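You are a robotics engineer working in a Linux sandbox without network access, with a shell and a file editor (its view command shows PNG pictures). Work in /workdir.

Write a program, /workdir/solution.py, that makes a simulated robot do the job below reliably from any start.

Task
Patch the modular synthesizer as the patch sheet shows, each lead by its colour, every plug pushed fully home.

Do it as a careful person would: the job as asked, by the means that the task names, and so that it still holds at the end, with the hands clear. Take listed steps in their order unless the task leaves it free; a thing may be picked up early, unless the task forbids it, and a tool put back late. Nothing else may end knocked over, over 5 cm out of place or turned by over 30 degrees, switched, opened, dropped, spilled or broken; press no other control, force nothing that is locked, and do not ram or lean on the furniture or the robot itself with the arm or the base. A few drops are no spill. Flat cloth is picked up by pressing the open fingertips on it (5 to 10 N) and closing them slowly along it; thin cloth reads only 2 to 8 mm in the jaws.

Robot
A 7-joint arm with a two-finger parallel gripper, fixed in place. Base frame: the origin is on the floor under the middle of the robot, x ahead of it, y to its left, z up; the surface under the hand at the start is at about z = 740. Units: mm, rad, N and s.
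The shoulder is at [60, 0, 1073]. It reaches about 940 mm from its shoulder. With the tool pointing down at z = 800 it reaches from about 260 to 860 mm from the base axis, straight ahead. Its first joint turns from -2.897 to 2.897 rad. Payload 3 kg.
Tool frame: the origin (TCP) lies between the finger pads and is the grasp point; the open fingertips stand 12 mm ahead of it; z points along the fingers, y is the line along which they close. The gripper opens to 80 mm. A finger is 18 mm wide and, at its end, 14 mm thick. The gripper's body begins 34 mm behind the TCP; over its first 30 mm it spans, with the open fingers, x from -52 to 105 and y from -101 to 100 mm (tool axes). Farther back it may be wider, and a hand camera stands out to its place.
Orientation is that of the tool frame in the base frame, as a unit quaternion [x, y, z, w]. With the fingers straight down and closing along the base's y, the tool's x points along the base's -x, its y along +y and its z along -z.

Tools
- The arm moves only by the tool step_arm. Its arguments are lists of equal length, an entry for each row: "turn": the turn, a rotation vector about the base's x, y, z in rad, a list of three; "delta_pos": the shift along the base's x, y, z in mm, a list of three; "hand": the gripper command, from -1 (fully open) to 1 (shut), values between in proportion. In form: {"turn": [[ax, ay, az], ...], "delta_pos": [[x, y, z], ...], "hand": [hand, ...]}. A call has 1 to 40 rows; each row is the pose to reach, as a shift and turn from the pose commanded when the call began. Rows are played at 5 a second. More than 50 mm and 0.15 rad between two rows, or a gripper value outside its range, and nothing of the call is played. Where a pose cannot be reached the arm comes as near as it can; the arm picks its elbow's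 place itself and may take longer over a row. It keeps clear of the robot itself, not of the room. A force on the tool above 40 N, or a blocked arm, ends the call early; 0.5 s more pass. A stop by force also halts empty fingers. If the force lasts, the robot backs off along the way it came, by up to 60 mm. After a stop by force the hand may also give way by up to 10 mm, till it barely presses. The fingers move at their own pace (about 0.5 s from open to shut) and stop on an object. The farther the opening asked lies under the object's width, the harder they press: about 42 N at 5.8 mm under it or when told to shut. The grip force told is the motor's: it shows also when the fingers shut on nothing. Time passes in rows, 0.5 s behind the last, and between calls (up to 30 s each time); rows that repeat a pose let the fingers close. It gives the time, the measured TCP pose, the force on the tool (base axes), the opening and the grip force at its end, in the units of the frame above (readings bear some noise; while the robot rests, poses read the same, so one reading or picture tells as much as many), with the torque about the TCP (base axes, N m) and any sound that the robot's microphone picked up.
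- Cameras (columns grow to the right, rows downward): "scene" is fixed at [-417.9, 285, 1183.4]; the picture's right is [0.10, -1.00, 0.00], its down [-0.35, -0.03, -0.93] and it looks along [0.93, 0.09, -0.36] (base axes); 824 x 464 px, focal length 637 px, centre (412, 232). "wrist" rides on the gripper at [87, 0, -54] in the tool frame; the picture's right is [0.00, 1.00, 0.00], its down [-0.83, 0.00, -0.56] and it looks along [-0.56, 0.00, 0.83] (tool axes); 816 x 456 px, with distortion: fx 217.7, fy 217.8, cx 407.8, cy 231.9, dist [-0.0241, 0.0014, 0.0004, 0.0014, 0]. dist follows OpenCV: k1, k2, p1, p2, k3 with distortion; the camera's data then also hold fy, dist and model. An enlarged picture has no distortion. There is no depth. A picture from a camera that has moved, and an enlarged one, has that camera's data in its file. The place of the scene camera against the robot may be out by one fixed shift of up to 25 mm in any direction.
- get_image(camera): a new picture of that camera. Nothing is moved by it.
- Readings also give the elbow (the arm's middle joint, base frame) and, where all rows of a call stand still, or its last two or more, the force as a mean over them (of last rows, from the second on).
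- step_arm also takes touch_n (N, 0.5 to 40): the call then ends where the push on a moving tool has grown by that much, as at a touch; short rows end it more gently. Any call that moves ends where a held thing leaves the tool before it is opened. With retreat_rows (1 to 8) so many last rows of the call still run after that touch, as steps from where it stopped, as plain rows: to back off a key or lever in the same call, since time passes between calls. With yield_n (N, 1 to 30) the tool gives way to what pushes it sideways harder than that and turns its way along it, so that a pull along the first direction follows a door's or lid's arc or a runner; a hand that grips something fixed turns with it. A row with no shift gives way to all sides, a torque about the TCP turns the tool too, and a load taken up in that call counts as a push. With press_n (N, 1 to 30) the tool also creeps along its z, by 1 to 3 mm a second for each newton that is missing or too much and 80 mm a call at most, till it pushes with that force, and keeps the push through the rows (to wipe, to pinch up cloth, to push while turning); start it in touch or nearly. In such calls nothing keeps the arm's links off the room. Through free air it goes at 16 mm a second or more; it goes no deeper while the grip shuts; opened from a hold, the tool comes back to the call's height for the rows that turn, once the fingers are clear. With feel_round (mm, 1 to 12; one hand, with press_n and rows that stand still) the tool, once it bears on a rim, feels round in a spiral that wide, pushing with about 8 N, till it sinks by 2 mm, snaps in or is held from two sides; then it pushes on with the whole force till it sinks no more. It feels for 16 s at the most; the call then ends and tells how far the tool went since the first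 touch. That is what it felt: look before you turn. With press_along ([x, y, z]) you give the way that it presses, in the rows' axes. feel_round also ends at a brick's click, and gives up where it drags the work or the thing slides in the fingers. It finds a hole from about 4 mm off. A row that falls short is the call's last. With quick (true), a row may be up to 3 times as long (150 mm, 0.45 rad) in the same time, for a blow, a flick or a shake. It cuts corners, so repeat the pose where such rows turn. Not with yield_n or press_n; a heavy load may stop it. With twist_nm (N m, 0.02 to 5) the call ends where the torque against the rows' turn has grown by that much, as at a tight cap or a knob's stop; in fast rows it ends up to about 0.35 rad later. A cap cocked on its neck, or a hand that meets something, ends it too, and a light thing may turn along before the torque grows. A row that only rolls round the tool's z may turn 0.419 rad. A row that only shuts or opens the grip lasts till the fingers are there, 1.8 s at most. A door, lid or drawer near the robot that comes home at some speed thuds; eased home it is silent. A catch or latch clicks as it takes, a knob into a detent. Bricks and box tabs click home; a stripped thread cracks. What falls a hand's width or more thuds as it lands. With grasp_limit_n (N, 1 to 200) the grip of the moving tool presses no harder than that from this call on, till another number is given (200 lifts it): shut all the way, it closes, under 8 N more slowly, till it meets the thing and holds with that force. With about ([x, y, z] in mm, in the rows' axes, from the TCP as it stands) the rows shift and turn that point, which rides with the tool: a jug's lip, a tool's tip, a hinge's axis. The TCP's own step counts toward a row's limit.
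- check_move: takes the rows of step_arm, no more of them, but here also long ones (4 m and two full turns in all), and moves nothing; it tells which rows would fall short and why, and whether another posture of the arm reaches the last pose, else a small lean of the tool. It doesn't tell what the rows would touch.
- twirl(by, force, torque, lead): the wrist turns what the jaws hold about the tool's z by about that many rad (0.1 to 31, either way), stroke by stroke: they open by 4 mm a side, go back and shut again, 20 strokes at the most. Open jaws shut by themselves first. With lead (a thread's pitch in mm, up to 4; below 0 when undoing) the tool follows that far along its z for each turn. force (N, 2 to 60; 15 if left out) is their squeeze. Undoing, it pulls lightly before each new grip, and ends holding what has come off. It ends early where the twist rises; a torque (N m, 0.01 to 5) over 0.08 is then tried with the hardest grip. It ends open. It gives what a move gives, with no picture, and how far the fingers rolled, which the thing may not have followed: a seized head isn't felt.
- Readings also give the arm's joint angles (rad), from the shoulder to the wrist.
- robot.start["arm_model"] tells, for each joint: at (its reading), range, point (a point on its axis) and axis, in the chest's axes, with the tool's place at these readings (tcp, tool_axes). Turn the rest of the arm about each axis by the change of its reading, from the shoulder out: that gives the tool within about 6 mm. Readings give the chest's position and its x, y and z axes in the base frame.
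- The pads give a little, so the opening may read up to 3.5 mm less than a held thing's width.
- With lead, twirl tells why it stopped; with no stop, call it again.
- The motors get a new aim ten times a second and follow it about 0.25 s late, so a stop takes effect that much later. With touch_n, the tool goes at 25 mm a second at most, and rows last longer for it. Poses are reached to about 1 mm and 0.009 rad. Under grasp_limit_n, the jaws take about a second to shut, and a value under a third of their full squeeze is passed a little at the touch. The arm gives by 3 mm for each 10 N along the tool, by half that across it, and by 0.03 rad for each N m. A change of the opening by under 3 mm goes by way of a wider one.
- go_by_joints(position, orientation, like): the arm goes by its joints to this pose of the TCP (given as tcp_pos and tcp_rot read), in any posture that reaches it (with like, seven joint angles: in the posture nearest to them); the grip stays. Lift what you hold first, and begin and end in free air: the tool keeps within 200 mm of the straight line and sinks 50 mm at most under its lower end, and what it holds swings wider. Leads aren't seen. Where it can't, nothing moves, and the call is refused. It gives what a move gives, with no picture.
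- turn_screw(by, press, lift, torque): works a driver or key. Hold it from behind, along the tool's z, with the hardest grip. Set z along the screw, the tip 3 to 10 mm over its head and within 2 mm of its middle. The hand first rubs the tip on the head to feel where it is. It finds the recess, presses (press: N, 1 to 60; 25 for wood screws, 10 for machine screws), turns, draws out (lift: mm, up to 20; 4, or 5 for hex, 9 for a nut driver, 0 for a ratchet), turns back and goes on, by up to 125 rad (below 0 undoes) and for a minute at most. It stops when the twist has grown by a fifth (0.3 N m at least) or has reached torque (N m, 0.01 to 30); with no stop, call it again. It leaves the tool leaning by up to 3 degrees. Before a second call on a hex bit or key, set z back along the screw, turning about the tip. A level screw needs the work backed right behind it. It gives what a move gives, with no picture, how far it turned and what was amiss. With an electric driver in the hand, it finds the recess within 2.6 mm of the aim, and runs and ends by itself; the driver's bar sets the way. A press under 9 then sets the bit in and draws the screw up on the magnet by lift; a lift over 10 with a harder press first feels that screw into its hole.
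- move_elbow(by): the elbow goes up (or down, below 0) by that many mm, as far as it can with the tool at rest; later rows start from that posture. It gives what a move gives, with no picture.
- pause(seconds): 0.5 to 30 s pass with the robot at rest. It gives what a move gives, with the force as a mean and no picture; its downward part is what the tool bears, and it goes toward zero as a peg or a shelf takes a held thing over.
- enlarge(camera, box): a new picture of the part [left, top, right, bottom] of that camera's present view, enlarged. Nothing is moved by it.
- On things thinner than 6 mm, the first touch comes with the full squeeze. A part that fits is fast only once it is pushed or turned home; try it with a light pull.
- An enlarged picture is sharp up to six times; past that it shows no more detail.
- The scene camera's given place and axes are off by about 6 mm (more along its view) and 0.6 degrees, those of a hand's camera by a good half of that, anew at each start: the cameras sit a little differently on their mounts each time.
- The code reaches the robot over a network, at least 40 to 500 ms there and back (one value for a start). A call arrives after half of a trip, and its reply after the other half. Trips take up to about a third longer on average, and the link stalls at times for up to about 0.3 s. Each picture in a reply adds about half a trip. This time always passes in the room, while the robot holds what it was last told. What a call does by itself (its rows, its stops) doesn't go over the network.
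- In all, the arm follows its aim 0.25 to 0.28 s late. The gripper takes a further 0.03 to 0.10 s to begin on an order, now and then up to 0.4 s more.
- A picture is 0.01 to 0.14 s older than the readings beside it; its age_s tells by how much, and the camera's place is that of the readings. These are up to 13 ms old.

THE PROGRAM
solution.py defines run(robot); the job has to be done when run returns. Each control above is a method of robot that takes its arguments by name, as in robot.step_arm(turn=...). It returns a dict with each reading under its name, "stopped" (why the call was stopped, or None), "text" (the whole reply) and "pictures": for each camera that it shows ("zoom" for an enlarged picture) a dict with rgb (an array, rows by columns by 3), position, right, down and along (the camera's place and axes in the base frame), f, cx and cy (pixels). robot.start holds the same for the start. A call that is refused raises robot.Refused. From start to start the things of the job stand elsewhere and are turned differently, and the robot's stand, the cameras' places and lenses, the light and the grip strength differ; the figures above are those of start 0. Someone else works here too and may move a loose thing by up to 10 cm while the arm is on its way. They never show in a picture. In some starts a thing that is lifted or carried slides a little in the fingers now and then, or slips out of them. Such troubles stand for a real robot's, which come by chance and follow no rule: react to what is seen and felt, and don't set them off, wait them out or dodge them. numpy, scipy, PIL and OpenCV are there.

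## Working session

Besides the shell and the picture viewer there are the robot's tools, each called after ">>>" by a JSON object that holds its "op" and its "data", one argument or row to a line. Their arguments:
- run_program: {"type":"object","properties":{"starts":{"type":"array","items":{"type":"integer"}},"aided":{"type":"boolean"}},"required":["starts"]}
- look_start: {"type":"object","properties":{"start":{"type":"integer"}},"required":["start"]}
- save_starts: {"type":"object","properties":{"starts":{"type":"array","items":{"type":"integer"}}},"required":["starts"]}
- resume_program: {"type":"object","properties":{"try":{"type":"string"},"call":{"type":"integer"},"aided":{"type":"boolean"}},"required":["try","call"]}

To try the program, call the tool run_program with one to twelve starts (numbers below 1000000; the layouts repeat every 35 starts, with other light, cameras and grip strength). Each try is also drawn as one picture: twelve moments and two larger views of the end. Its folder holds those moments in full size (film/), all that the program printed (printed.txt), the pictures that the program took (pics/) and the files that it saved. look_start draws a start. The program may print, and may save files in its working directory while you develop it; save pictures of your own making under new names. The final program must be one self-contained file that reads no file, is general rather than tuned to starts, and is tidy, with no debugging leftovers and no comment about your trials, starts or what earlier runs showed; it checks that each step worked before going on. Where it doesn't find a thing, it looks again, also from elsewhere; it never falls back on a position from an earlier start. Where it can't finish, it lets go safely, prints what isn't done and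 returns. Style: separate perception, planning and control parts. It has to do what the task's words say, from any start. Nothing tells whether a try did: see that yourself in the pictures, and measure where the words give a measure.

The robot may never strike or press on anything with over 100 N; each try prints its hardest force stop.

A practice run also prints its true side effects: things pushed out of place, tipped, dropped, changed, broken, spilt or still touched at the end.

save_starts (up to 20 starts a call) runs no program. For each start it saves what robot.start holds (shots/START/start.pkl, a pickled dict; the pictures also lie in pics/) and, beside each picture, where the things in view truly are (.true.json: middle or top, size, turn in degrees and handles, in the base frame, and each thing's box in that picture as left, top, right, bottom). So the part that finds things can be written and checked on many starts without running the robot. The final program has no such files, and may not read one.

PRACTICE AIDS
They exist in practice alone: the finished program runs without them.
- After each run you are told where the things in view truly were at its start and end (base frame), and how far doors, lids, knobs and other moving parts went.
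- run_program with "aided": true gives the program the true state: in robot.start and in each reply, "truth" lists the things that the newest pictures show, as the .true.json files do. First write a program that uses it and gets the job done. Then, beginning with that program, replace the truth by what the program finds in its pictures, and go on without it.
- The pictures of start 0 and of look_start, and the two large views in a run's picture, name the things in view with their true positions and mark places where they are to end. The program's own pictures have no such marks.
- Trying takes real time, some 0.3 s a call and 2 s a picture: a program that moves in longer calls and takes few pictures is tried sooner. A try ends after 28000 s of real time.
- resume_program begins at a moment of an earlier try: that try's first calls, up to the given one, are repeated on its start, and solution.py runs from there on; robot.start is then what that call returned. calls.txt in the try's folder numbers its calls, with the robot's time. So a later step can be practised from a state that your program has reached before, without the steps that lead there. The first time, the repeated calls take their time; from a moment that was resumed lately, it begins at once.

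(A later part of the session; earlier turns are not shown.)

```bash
        heights = (5.5, 10.0, 15.0, 21.0, 28.0, 35.0, 43.0, 50.0, 57.5, 64.0)
        seeds = self.loose_seeds(colour, views, shades, target, 190.0, heights)[:1200]
        plugs = [measure_loose(views, shades, plug, room.floor(plug.middle)) for plug in spot_plugs(views, shades, seeds, room.floor)]
        return sorted((plug for plug in plugs if plug.support > 0.42), key=lambda plug: -plug.support), views

    def clutter(self, plug, views):
        """Points of the leads that lie about a plug."""
        shades = [without(view, self.shade(view, *COLOURS), plug) for view in views]
        return lead_points(views, shades, self.room.floor(plug.middle), plug.middle, 55.0, (2.0, 6.0, 11.0, 17.0), 1.5)

    # ---- checking the patch ----------------------------------------------------------

    def inspect(self):
        """For each jack that was plugged, how far its plug's barrel stands off the panel; None where the plug is gone."""
        room, gaps = self.room, {jack: [] for jack in self.room.plugged}
        places = ((-90, -110, 0.0), (90, -110, 0.0), (0, -110, 0.0), (-190, -70, -0.8), (190, -70, 0.8), (-90, -40, -1.3), (90, -40, 1.3))
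        for x, y, swing in places:
            if all(seen and min(seen) <= HOME_GAP for seen in gaps.values()):
                break
            pose = self.in_front(x, y, 165.0)
            self.travel(Pose(pose.p, turn(UP * swing) @ pose.R), LOOKING_OPENING)
            view = self.look_at_jacks(np.array([x, 0.0, 0.0]), len(JACKS))
            self.follow_panel(view)
            shades = {colour: colour_map(view.rgb, self.gains, colour) for colour in self.patch}
            for jack, seen in gaps.items():
                gap = seated_gap(view, shades[room.plugged[jack]], room.panel.out(JACKS[jack]))
                seen.extend([] if gap is None else [gap])
        return {jack: min(seen, default=None) for jack, seen in gaps.items()}


# ======================================================================================
# Control: the job
# ======================================================================================


class Patcher(Scout):
    """Handles the leads."""

    def __init__(self, robot):
        super().__init__(robot)
        self.held = None                    # the plug between the jaws, in the tool frame
        self.failed = []                    # poses of grasps that did not work

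    # ---- picking up ------------------------------------------------------------------

    def find_grasp(self, colour, jack, thorough):
        """The best grasp of a loose plug of a lead, that plug and its pictures; None if there is none."""
        loose, seen, options = 2 - len(self.jacks_done(colour)), [], []

        def known(point, within):
            return any(np.linalg.norm(plug.middle - point) < within for plug in seen)

        for target, axis in self.places_to_look(colour, jack, thorough):
            if known(target, 50.0):
                continue
            plugs, views = self.look_for_plugs(colour, target, axis)
            for plug in [plug for plug in plugs if not known(plug.middle, 8.0)][:loose]:
                seen.append(plug)
                grasp = plan_grasp(self.room, plug, self.clutter(plug, views), self.failed)
                options.extend([(grasp, plug, views)] if grasp else [])
            if len(seen) >= loose or any(grasp.cost < EASY_GRASP for grasp, _, _ in options):
                break
        self.sightings[colour] = [(plug.middle, plug.axis) for plug in seen]
        return min(options, key=lambda option: option[0].cost, default=None)

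    def pick_up(self, colour, grasp, plug, views):
        """Checks a loose plug once more from just above it, and picks it up."""
        clutter = self.clutter(plug, views)
        for _ in range(2):
            self.travel(grasp.pose.shifted(UP * 30), grasp.opening)
            view = self.camera.close_up(plug.at(np.array([-10.0, 60.0])), 25)
            shades = [self.shade(each, colour) for each in views + [view]]
            plug = measure_loose(views + [view], shades, plug, self.room.floor(plug.middle))
            if plug_likeness(view, shades[-1], plug.middle[None], plug.axis[None])[0] < 0.4:
                raise Setback(f"the {colour} plug is not as it was seen")
            grasp = plan_grasp(self.room, plug, clutter, self.failed) or grasp
            if turning(self.arm.aim, grasp.pose) < 0.2:
                break
        self.failed.append(grasp.pose)
        self.close_on(grasp)
        self.failed.pop()
        self.sightings[colour] = []

    def close_on(self, grasp):
        """Lowers the open fingers round a plug, shuts them and lifts it."""
        arm = self.arm
        arm.go(grasp.pose.shifted(UP * 30), grasp.pose.shifted(UP * 18), step=15.0, opening=grasp.opening)
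        touched = arm.move(grasp.pose.shifted(-UP * 3 * grasp.grounded), step=3.0, touch_n=2.5, settle=1)
        held = Plug(grasp.held.tip - (arm.pose.p[2] - grasp.pose.p[2]) * grasp.pose.R[2], grasp.held.axis)
        if touched and held.at(pinch_of(grasp.held))[2] > DEEPEST_PINCH + 0.5:
            arm.shift(UP * 30, step=15.0)
            raise Setback("something is under the hand")
        arm.set_grip(0.0, grasp_limit_n=LIGHT_GRIP)
        self.held = held
        if self.holds_plug():
            arm.shift(UP * 25, step=10.0, grasp_limit_n=HARD_GRIP)
        if not self.holds_plug():
            self.let_go()
            raise Setback("the jaws did not get hold of the plug")

    def holds_plug(self):
        return self.held is not None and 8.0 < self.arm.gap < 12.0

    def look_at_held(self, colour):
        """Measures the plug between the jaws."""
        if not self.holds_plug():
            raise Setback(f"the {colour} plug has slipped from the jaws")
        around = self.held.at(np.array([-6.0, 58.0]))[:, None] + lattice((-9, 9), (-12, 12), (0,))
        view = self.camera.close_up(self.arm.pose.out(around))
        held = measure_held(view, colour_map(view.rgb, self.gains, colour), self.camera.tool_of(view), self.held)
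        if held is None:
            raise Setback(f"no {colour} plug shows between the jaws")
        self.held = held

    # ---- standing a plug upright -----------------------------------------------------

    def upright(self):
        return abs(dip_of(self.held) - np.pi / 2) < 0.3

    def stand_upright(self, colour, jack, tried):
        """Rolls the held plug about its tip against the case till it points along the fingers."""
        arm, room, anchor = self.arm, self.room, self.anchor(colour)
        contact, inward = plan_roll(room, self.held, arm.aim, jack, anchor, tried)
        tried.append(contact)

        def above():
            return Pose(room.panel.out(contact - 35 * inward + UP * 120), axes(-UP, room.panel.R @ inward))

        self.travel(above(), anchor=anchor)
        if not self.follow_panel(self.look_at_jacks(contact, 4)):
            self.overlook(anchor)
            self.travel(above(), anchor=anchor)
        self.look_at_held(colour)
        if self.upright():
            return
        way = room.panel.R @ inward
        path = roll_path(self.held, room.panel.out(contact), way)
        arm.go(path[0].shifted(UP * 40 - 10 * way), step=25.0)
        arm.set_grip(0.0, grasp_limit_n=LIGHT_GRIP)
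        lead_in = interpolate([arm.aim, path[0].shifted(UP * 5 - 8 * way), path[0]], 5.0, 0.1)
        stopped = arm.play(lead_in + path[1:] + path[-1:], touch_n=12.0)
        if stopped:
            arm.shift(UP * 25 - 10 * way, grasp_limit_n=HARD_GRIP)
            raise Setback("the plug did not roll")
        self.held = Plug(room.panel.out(contact - 1.5 * inward - 2 * UP), way * np.cos(ROLL_END) - UP * np.sin(ROLL_END)).within(path[-1])
        arm.shift(-8 * way, grasp_limit_n=HARD_GRIP, settle=1)

    # ---- plugging in -----------------------------------------------------------------

    def depth_in(self):
        """How far the held plug's tip is under the panel's face."""
        return self.room.panel.p[2] - self.arm.pose.out(self.held.tip)[2]

    def line_up(self, colour, jack):
        """Looks at the held plug and its jack, and gives the pose that has the tip at the jack's mouth."""
        view = self.look_at_jacks(JACKS[jack], 4)
        if not self.follow_panel(view):
            was = self.room.panel.into(self.arm.aim.p), self.room.panel.R.T @ self.arm.aim.R
            self.overlook(self.anchor(colour))
            self.travel(Pose(self.room.panel.out(was[0]), self.room.panel.R @ was[1]), anchor=self.anchor(colour))
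            view = self.look_at_jacks(JACKS[jack], 4)
            self.follow_panel(view)
        self.look_at_held(colour)
        if not self.upright():
            raise Setback("the plug is not upright in the jaws")
        tool = self.camera.tool_of(view)
        mouth = self.room.panel.out(JACKS[jack]) + self.arm.pose.p - tool.p
        return Pose.placing(self.held.tip, mouth, plumb(self.held, level(tool.R[:, 0])))

    def plug_in(self, colour, jack, tried):
        """Brings the upright plug over its jack, finds the hole, pushes the plug home and lets go."""
        arm = self.arm
        tried.append(plan_insertion(self.room, self.held, jack, arm.aim, tried))
        self.travel(tried[-1].shifted(UP * (PIN_LENGTH + 14)), anchor=self.anchor(colour))
        for attempt in range(3):
            mouth = self.line_up(colour, jack)
            arm.go(mouth.shifted(UP * 6), step=10.0)
            arm.move(mouth.shifted(-UP * 13), step=3.0, touch_n=7.0)
            if self.depth_in() < 4 and attempt:
                arm.play([arm.aim] * 3, press_n=10.0, feel_round=3.0, press_along=[0, 0, -1])
            if 4 <= self.depth_in() < PIN_LENGTH + 4:
                break
            arm.shift(UP * (self.depth_in() + 12), settle=1)
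        else:
            raise Setback("the plug does not find its jack")
        self.room.plugged[jack] = colour
        self.press_home(jack)

    def press_home(self, jack):
        """Pushes the held plug home; where it sticks, the jaws let it straighten itself and take it anew."""
        arm = self.arm
        for force in (20.0, 24.0, 30.0):
            stopped = arm.move(arm.aim.shifted(-UP * (PIN_LENGTH + 14 - self.depth_in())), step=2.0, touch_n=force - max(0.0, arm.force[2]))
            depth = self.depth_in()
            if not stopped or depth > PIN_LENGTH - 2.5:
                break
            self.release()
            self.held = Plug(UP * UPRIGHT_TIP, UP)
            arm.go(Pose(self.room.panel.out(JACKS[jack] + UP * (UPRIGHT_TIP - depth)), axes(-UP, arm.aim.R[:, 0])), settle=1)
            arm.set_grip(0.0, grasp_limit_n=HARD_GRIP)
        self.let_go()

    def release(self):
        self.arm.aim = Pose(self.arm.pose.p, self.arm.aim.R)
        self.arm.go(self.arm.aim)
        self.arm.set_grip(RELEASE_OPENING)
        self.held = None

    def let_go(self):
        """Opens the fingers and draws them up and off the cable."""
        self.release()
        ahead, here = level(self.arm.aim.R[:, 0]), self.arm.aim
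        self.arm.go(here.shifted(UP * 25 + ahead * 4), here.shifted(UP * 70 + ahead * 30), step=15.0)

    def take_standing(self, jack, gap):
        """Takes hold of the plug that stands in a jack, its barrel so far off the panel."""
        arm, room, held, tried = self.arm, self.room, Plug(UP * UPRIGHT_TIP, UP), []
        for _ in range(3):
            tried.append(plan_insertion(room, held, jack, arm.aim, tried, 22.0))
            ahead = tried[-1].R[:, 0]
            self.travel(tried[-1].shifted(UP * (gap + 55) + ahead * 22), RELEASE_OPENING)
            view = self.look_at_jacks(JACKS[jack], 4)
            self.follow_panel(view)
            place = room.panel.out(JACKS[jack] + UP * (gap + UPRIGHT_TIP - PIN_LENGTH)) + arm.pose.p - self.camera.tool_of(view).p
            pose = Pose(place, tried[-1].R)
            if not arm.move(pose.shifted(UP * 4 + ahead * 22), pose, step=5.0, touch_n=6.0, settle=1):
                arm.set_grip(0.0, grasp_limit_n=HARD_GRIP)
                self.held = held
                if self.holds_plug():
                    return
            self.let_go()
        raise Setback("the jaws do not get hold of a plug in its jack")

    # ---- laying a lead out afresh ----------------------------------------------------

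    def free_place(self, colour, jack):
        """A place for a plug of this lead, clear of the other leads."""
        shades = [self.shade(view, *(COLOURS.keys() - {colour})) for view in self.overview]
        clutter = lead_points(self.overview, shades, self.room.table, self.room.panel.p, 380.0, (3.0,), 3.0)
        return plan_laying(self.room, jack, clutter, self.failed)

    def lay_out(self, colour, jack):
        """Pulls a lead's plug out of its jack, lifts the whole lead and lays its other plug where it is easy to get at."""
        arm, room = self.arm, self.room
        self.take_overview()
        place = self.free_place(colour, jack)
        self.take_standing(jack, 0.0)
        arm.shift(UP * 25, step=4.0, touch_n=25.0)
        del room.plugged[jack]
        R = axes(-UP, -place.axis)
        arm.go(arm.aim.shifted(UP * 100), Pose(arm.aim.p + UP * 130, R), step=30.0)
        hanging = place.tip + UP * HANGING_LENGTH
        arm.go(Pose(np.r_[arm.aim.p[:2], hanging[2] + 90], R), step=5.0, touch_n=8.0)
        arm.go(Pose(hanging + UP * 60, R), step=20.0, settle=5)
        mouth = room.panel.out(JACKS[jack])
        arm.go(Pose(hanging, R), Pose(hanging - 50 * place.axis - UP * 50, R), Pose(mouth + UP * CRUISE, R), step=12.0)
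        self.sightings[colour] = [(place.middle, place.axis)]

    def put_down(self, colour):
        """Lays the held plug on a free part of the table."""
        arm = self.arm
        place = self.free_place(colour, (self.jacks_done(colour) or self.patch[colour])[0])
        R = axes(-UP, place.axis) @ turn([0, 0.6 * self.upright(), 0])
        pose = Pose.placing(self.held.middle, place.middle, R)
        self.travel(pose.shifted(UP * 50), anchor=self.anchor(colour))
        arm.move(pose, step=5.0, touch_n=3.0)
        self.let_go()
        self.sightings[colour] = [(place.middle, place.axis)]

    # ---- the whole job ---------------------------------------------------------------

    def connect(self, colour, setbacks):
        """Puts a plug of a lead into its jack, the jack nearer to an end of the case first."""
        done = self.jacks_done(colour)
        jack = max((jack for jack in self.patch[colour] if jack not in done), key=lambda jack: abs(JACKS[jack, 0]))
        found = self.find_grasp(colour, jack, thorough=not done)
        if done and (found is None or found[0].cost > EASY_GRASP + 1 + setbacks):
            jack = done[0]
            self.lay_out(colour, jack)
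        elif found:
            self.pick_up(colour, *found)
        else:
            raise Setback(f"no {colour} plug is to be got at")
        rolls, insertions = [], []
        for last in (False, False, True):
            try:
                if not self.upright():
                    self.stand_upright(colour, jack, rolls)
                return self.plug_in(colour, jack, insertions)
            except Setback:
                if last or jack in self.room.plugged or not self.holds_plug():
                    raise

    def recover(self, colour):
        """Empties the hand and looks for the synthesizer again."""
        try:
            if self.held and self.arm.gap > 2.0:
                self.put_down(colour)
        except Setback:
            pass
        self.release()
        self.overlook()

    def patch_lead(self, colour):
        for setbacks in range(8):
            if len(self.jacks_done(colour)) == 2:
                return
            try:
                self.connect(colour, setbacks)
            except Setback as setback:
                print(f"{colour}: {setback}")
                self.recover(colour)

    def mend(self):
        """Checks every plug and presses home those that stand proud. Tells whether all were in order."""
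        faults = {jack: gap for jack, gap in self.inspect().items() if gap is None or gap > HOME_GAP}
        for jack, gap in faults.items():
            if gap is None:
                del self.room.plugged[jack]
            else:
                self.take_standing(jack, gap)
                self.press_home(jack)
        return not faults and len(self.room.plugged) == 2 * len(self.patch)

    def work(self):
        self.survey()
        for _ in range(1):
            for colour in self.patch:
                self.patch_lead(colour)
            if self.mend():
                break
        self.travel(self.in_front(0.0, -110.0, 270.0))


def run(robot):
    Patcher(robot).work()
EOF
python3 - <<'EOF'
def sub(path,old,new,count=1):
    s=open(path).read(); assert old in s,(path,old[:60]); open(path,'w').write(s.replace(old,new,count))
sub('/workdir/src/a_geom.py',"LIGHT_GRIP, HARD","UPRIGHT_TIP = 41.0                          # how far the tip of a plug taken upright is ahead of the tool\nHOME_GAP = 1.5                              # how far a barrel that is home may seem to stand off the panel\nLIGHT_GRIP, HARD")
sub('/workdir/src/k_room.py','''    def hides(''','''    def outward(self, point):
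        """The way along which the hand can lie beside the nearest side of the case."""
        x, y, _ = self.panel.into(point)
        return self.panel.R @ ([np.sign(x), 0, 0] if abs(y) - CASE_HALF[1] > abs(x) - CASE_HALF[0] + 20 else [0, -1, 0])

    def hides(''')
open('/workdir/dev/tlist.py','w').write('''

_TRACE_F=['calibrate','spot_plugs','measure_loose','plan_grasp','plan_roll','measure_held','plan_laying']
_TRACE_M=['survey','seek_panel','look_for_plugs','find_grasp','close_on','stand_upright','line_up','press_home','plug_in','overlook','inspect','take_standing','lay_out','put_down']
_QUIET=['spot_plugs','measure_loose','measure_held','plug_in','seek_panel','survey','find_grasp','plan_roll']
''')
p='/workdir/dev/trace.py'
sub(p,"            print(f\"#{_REC","            if name not in _QUIET: print(f\"#{_REC")
sub(p,"    if isinstance(v,np.ndarray): return v.copy() if v.size<200 else None","    if isinstance(v,np.ndarray): return v.copy() if v.size<200 else None\n    if isinstance(v,dict): return dict(v)")
sub(p,"    if isinstance(v,(float,np.floating)): return '%.2f'%v","    if isinstance(v,(float,np.floating)): return '%.2f'%v\n    if isinstance(v,dict): return str(v)")
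sub(p,"s{v.support:.2f}\".replace(' ','')","s{v.support:.2f}\".replace(' ','').replace('s0.00','').replace('-0.0,','0,').replace('0.0,','0,')")
sub(p,"J=_JOB[0]; print('\\n'*30); print('RESULT'","J=_JOB[0]; print('\\n'*1000+' '*3000); print('RESULT'")
sub('/workdir/dev/tr.py',"t['name']=='find_plugs'","t['name'] in ('find_plugs','look_for_plugs')")
EOF
dev/b.sh; python3 dev/t_h5.py 012_start0 012_start8 2>&1 | grep -v "true [789]"
```

```text
012_start0 33 blue err mid (-0.7,0.7,0.2) tip (-0.7,0.7,0.4) dip 0.5 true 0.0 s0.00 t0.0
012_start0 65 blue err mid (-0.6,1.1,-0.3) tip (-0.6,1.1,0.3) dip -3.0 true -4.2 s0.00 t0.0
012_start0 89 red err mid (-0.7,1.4,0.1) tip (-0.7,1.4,0.2) dip -1.0 true -1.2 s0.00 t0.0
012_start0 114 green err mid (-1.0,1.0,0.5) tip (-1.0,1.0,-0.4) dip -4.0 true -2.0 s0.00 t0.0
012_start0 141 orange err mid (-1.5,1.0,0.7) tip (-1.5,1.0,1.4) dip 1.5 true -0.2 s0.00 t0.0
012_start0 170 orange err mid (-0.3,0.7,0.6) tip (-0.1,0.7,-2.0) dip 0.0 true 6.0 s0.00 t0.0
012_start0 194 purple err mid (-0.8,0.8,0.4) tip (-0.8,0.8,0.7) dip 1.0 true 0.2 s0.00 t0.0
012_start0 237 purple err mid (-0.1,1.5,0.3) tip (-0.1,1.5,-0.0) dip -0.5 true 0.2 s0.00 t0.0
012_start8 33 blue err mid (1.6,-0.4,2.0) tip (0.4,-0.4,-2.4) dip -20.5 true -10.0 s0.00 t0.0
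012_start8 56 blue err mid (-0.4,0.4,0.3) tip (-0.4,0.4,0.4) dip 2.0 true 1.8 s0.00 t0.0
012_start8 95 blue err mid (-1.6,0.2,4.2) tip (0.5,0.2,-1.9) dip 12.5 true 27.2 s0.00 t0.0
012_start8 127 green err mid (-1.5,0.1,2.2) tip (-1.5,0.1,1.9) dip -1.5 true -0.8 s0.00 t0.0
012_start8 184 orange err mid (0.2,0.8,0.4) tip (0.3,0.8,1.5) dip -2.5 true -5.0 s0.00 t0.0
```

```bash
cd /workdir && ls && wc -l src/*.py && cat dev/b.sh dev/build.sh && cat src/a_geom.py
```

```text
dev
lib.py
pics
runs
shots
solution.py
src
start0
v
  156 src/a_geom.py
   92 src/b_view.py
  131 src/c_panel.py
   47 src/c_sheet.py
  279 src/d_plug.py
   55 src/e_room.py
  144 src/k_room.py
  147 src/l_grasp.py
   71 src/p_arm.py
   28 src/p_eye.py
  522 src/q_job.py
 1672 total
#!/bin/bash
cd /workdir; dev/build.sh dev/rec.py dev/tlist.py dev/trace.py "$@"; python3 -c "import solution"
#!/bin/bash
# usage: build.sh [extra files...]
cd /workdir; cat src/*.py > lib.py; cat lib.py "$@" > solution.py
"""Patches a modular synthesizer as its patch sheet shows.

Each plug is picked up from above, stood upright in a light grip by rolling its tip against the
synthesizer's case, and pushed into its jack under the eye of the hand camera.
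Lengths are in mm, angles in rad and forces in N; places are in the robot's base frame.
"""
import itertools
from dataclasses import dataclass

import cv2
import numpy as np
from scipy import ndimage
from scipy.optimize import least_squares, minimize
from scipy.spatial import cKDTree
from scipy.spatial.transform import Rotation

# ======================================================================================
# The things and the hand
# ======================================================================================

UP = np.array([0.0, 0.0, 1.0])
TABLE_GUESS = 740.0
SHOULDER = np.array([60.0, 0.0, 1073.0])
ROLL_RANGE = (-2.0, 3.57)
FINGER_END = 12.0
CAMERA_PLACE = np.array([87.0, 0.0, -54.0])

# Lead colours: hue and its half range in degrees, and the least saturation.
COLOURS = {"blue": (221.0, 22.0, 0.38), "red": (2.0, 11.0, 0.42), "green": (128.0, 35.0, 0.27),
           "orange": (25.0, 11.0, 0.55), "purple": (276.0, 26.0, 0.26)}

# Plug: distances from its tip, and radii.
PIN_LENGTH, PLUG_MIDDLE, BARREL_END, PLUG_LENGTH = 14.0, 27.0, 40.0, 50.0
PIN_RADIUS, BARREL_RADIUS, TAIL_RADII = 1.75, 5.45, (3.8, 2.6)
CREASES = ((40.6, 3.8, 0.9), (50.5, 2.0, 0.5))      # the dark joints at both ends of the tail, and their widths

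# Synthesizer, in its own frame: x along the modules, y to the back, z up from the panel.
MODULES, ROWS = 5, 3
MODULE_PITCH = 66.04
MODULE_SHADES = (0.75, 0.3, 0.72, 0.66, 0.3)
PANEL_HALF_DEPTH = 64.25
ROW_PLACES = ((-17.0, 12.0), (17.0, -16.0), (-17.0, -44.0))
JACKS = np.array([[(m - 2) * MODULE_PITCH + x, y, 0.0] for m in range(MODULES) for x, y in ROW_PLACES])
CASE_HALF = np.array([179.0, 73.0])
CASE_FRONT, PANEL_HEIGHT, CASE_HEIGHT = 69.0, 52.0, 56.0
KNOB_STRIP = ([-160.0, 27.0, 0.0], [160.0, 43.0, 5.0])

# Patch sheet, in its own frame: x along its foot, y up its slope. Its diagram is the panel, enlarged.
SHEET_SIZE, SHEET_SLOPE, SHEET_STAND = (420.0, 306.0), np.radians(60.0), 200.0
SHEET_JACKS = 1.18 * JACKS + [0.0, 218.4, 0.0]
SHEET_BARS = np.array([[-170.0, 127.0 - 25.55 * line, 0.0] for line in range(5)])

# Handling.
CRUISE = 150.0                              # the tool's height over the panel between places
LOOKING_OPENING, RELEASE_OPENING = 22.0, 20.0
GRIP_PLACES = (34.5, 28.0, 22.0)            # where the pads may pinch a plug, from its tip; the best first
DEEPEST_PINCH = 11.2                        # how near the fingers' end its axis may lie, as the tool's z
UPRIGHT_TIP = 41.0                          # how far the tip of a plug taken upright is ahead of the tool
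HOME_GAP = 1.5                              # how far a barrel that is home may seem to stand off the panel
LIGHT_GRIP, HARD_GRIP = 6.0, 200.0
ROLL_START, ROLL_END = np.radians([12.0, 85.0])
SLACK_REACH = 270.0                         # how far apart a lead's ends can be without pulling
LEAD_LENGTH = 450.0                         # from tip to tip
HANGING_LENGTH = 350.0                      # from the hand that holds one plug upright down to the other's tip
EASY_GRASP = 1.5                            # the cost up to which a grasp is taken without looking for another

# ======================================================================================
# Geometry
# ======================================================================================


def unit(v):
    v = np.asarray(v, float)
    return v / max(np.linalg.norm(v), 1e-9)


def level(v):
    """The horizontal direction of v."""
    return unit([v[0], v[1], 0.0])


def heading(angle):
    return np.array([np.cos(angle), np.sin(angle), 0.0])


def turn(vector):
    return Rotation.from_rotvec(vector).as_matrix()


def turn_between(start, end):
    return Rotation.from_matrix(end @ start.T).as_rotvec()


def angle_between(a, b):
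    return float(np.arccos(np.clip(unit(a) @ unit(b), -1.0, 1.0)))


def axes(z, x):
    """The rotation whose z axis is z and whose x axis is as near to x as can be."""
    z = unit(z)
    x = unit(x - z * (x @ z))
    return np.column_stack([x, np.cross(z, x), z])


@dataclass
class Pose:
    p: np.ndarray
    R: np.ndarray

    def out(self, local):
        """Base coordinates of points given in this frame."""
        return np.asarray(local, float) @ self.R.T + self.p

    def into(self, points):
        """This frame's coordinates of points given in the base frame."""
        return (np.asarray(points, float) - self.p) @ self.R

    def shifted(self, by):
        return Pose(self.p + by, self.R)

    @staticmethod
    def placing(local, at, R):
        """The pose with axes R that puts its point `local` at `at`."""
        return Pose(at - R @ np.asarray(local, float), R)


def wrist_roll(pose):
    """How far the tool is turned from having its camera towards the shoulder, within the wrist's range."""
    return lean_and_yaw(pose)[2] - np.pi - bearing(pose.p)


def bearing(point):
    return float(np.arctan2(point[1] - SHOULDER[1], point[0] - SHOULDER[0]))


def lean_and_yaw(pose):
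    """A tool pose's lean from straight down (a level rotation vector) and its unwound yaw."""
    normal = np.cross(-UP, pose.R[:, 2])
    lean = unit(normal) * angle_between(-UP, pose.R[:, 2])
    x = turn(-lean) @ pose.R[:, 0]
    cut = bearing(pose.p) + sum(ROLL_RANGE) / 2
    return np.array([lean[0], lean[1], cut + (np.arctan2(x[1], x[0]) - cut) % (2 * np.pi)])



def interpolate(poses, step, spin):
    """Rows along straight lines through the poses, turning the way that the wrist allows."""
    rows = []
    for start, end in zip(poses, poses[1:]):
        first, last = lean_and_yaw(start), lean_and_yaw(end)
        shift, change = end.p - start.p, last - first
        count = int(max(1, np.ceil(np.linalg.norm(shift) / step), np.ceil(np.linalg.norm(change) / spin)))
        for k in range(1, count + 1):
            *lean, yaw = first + change * k / count
            rows.append(Pose(start.p + shift * k / count, turn([*lean, 0.0]) @ axes(-UP, heading(yaw))))
    return rows
```

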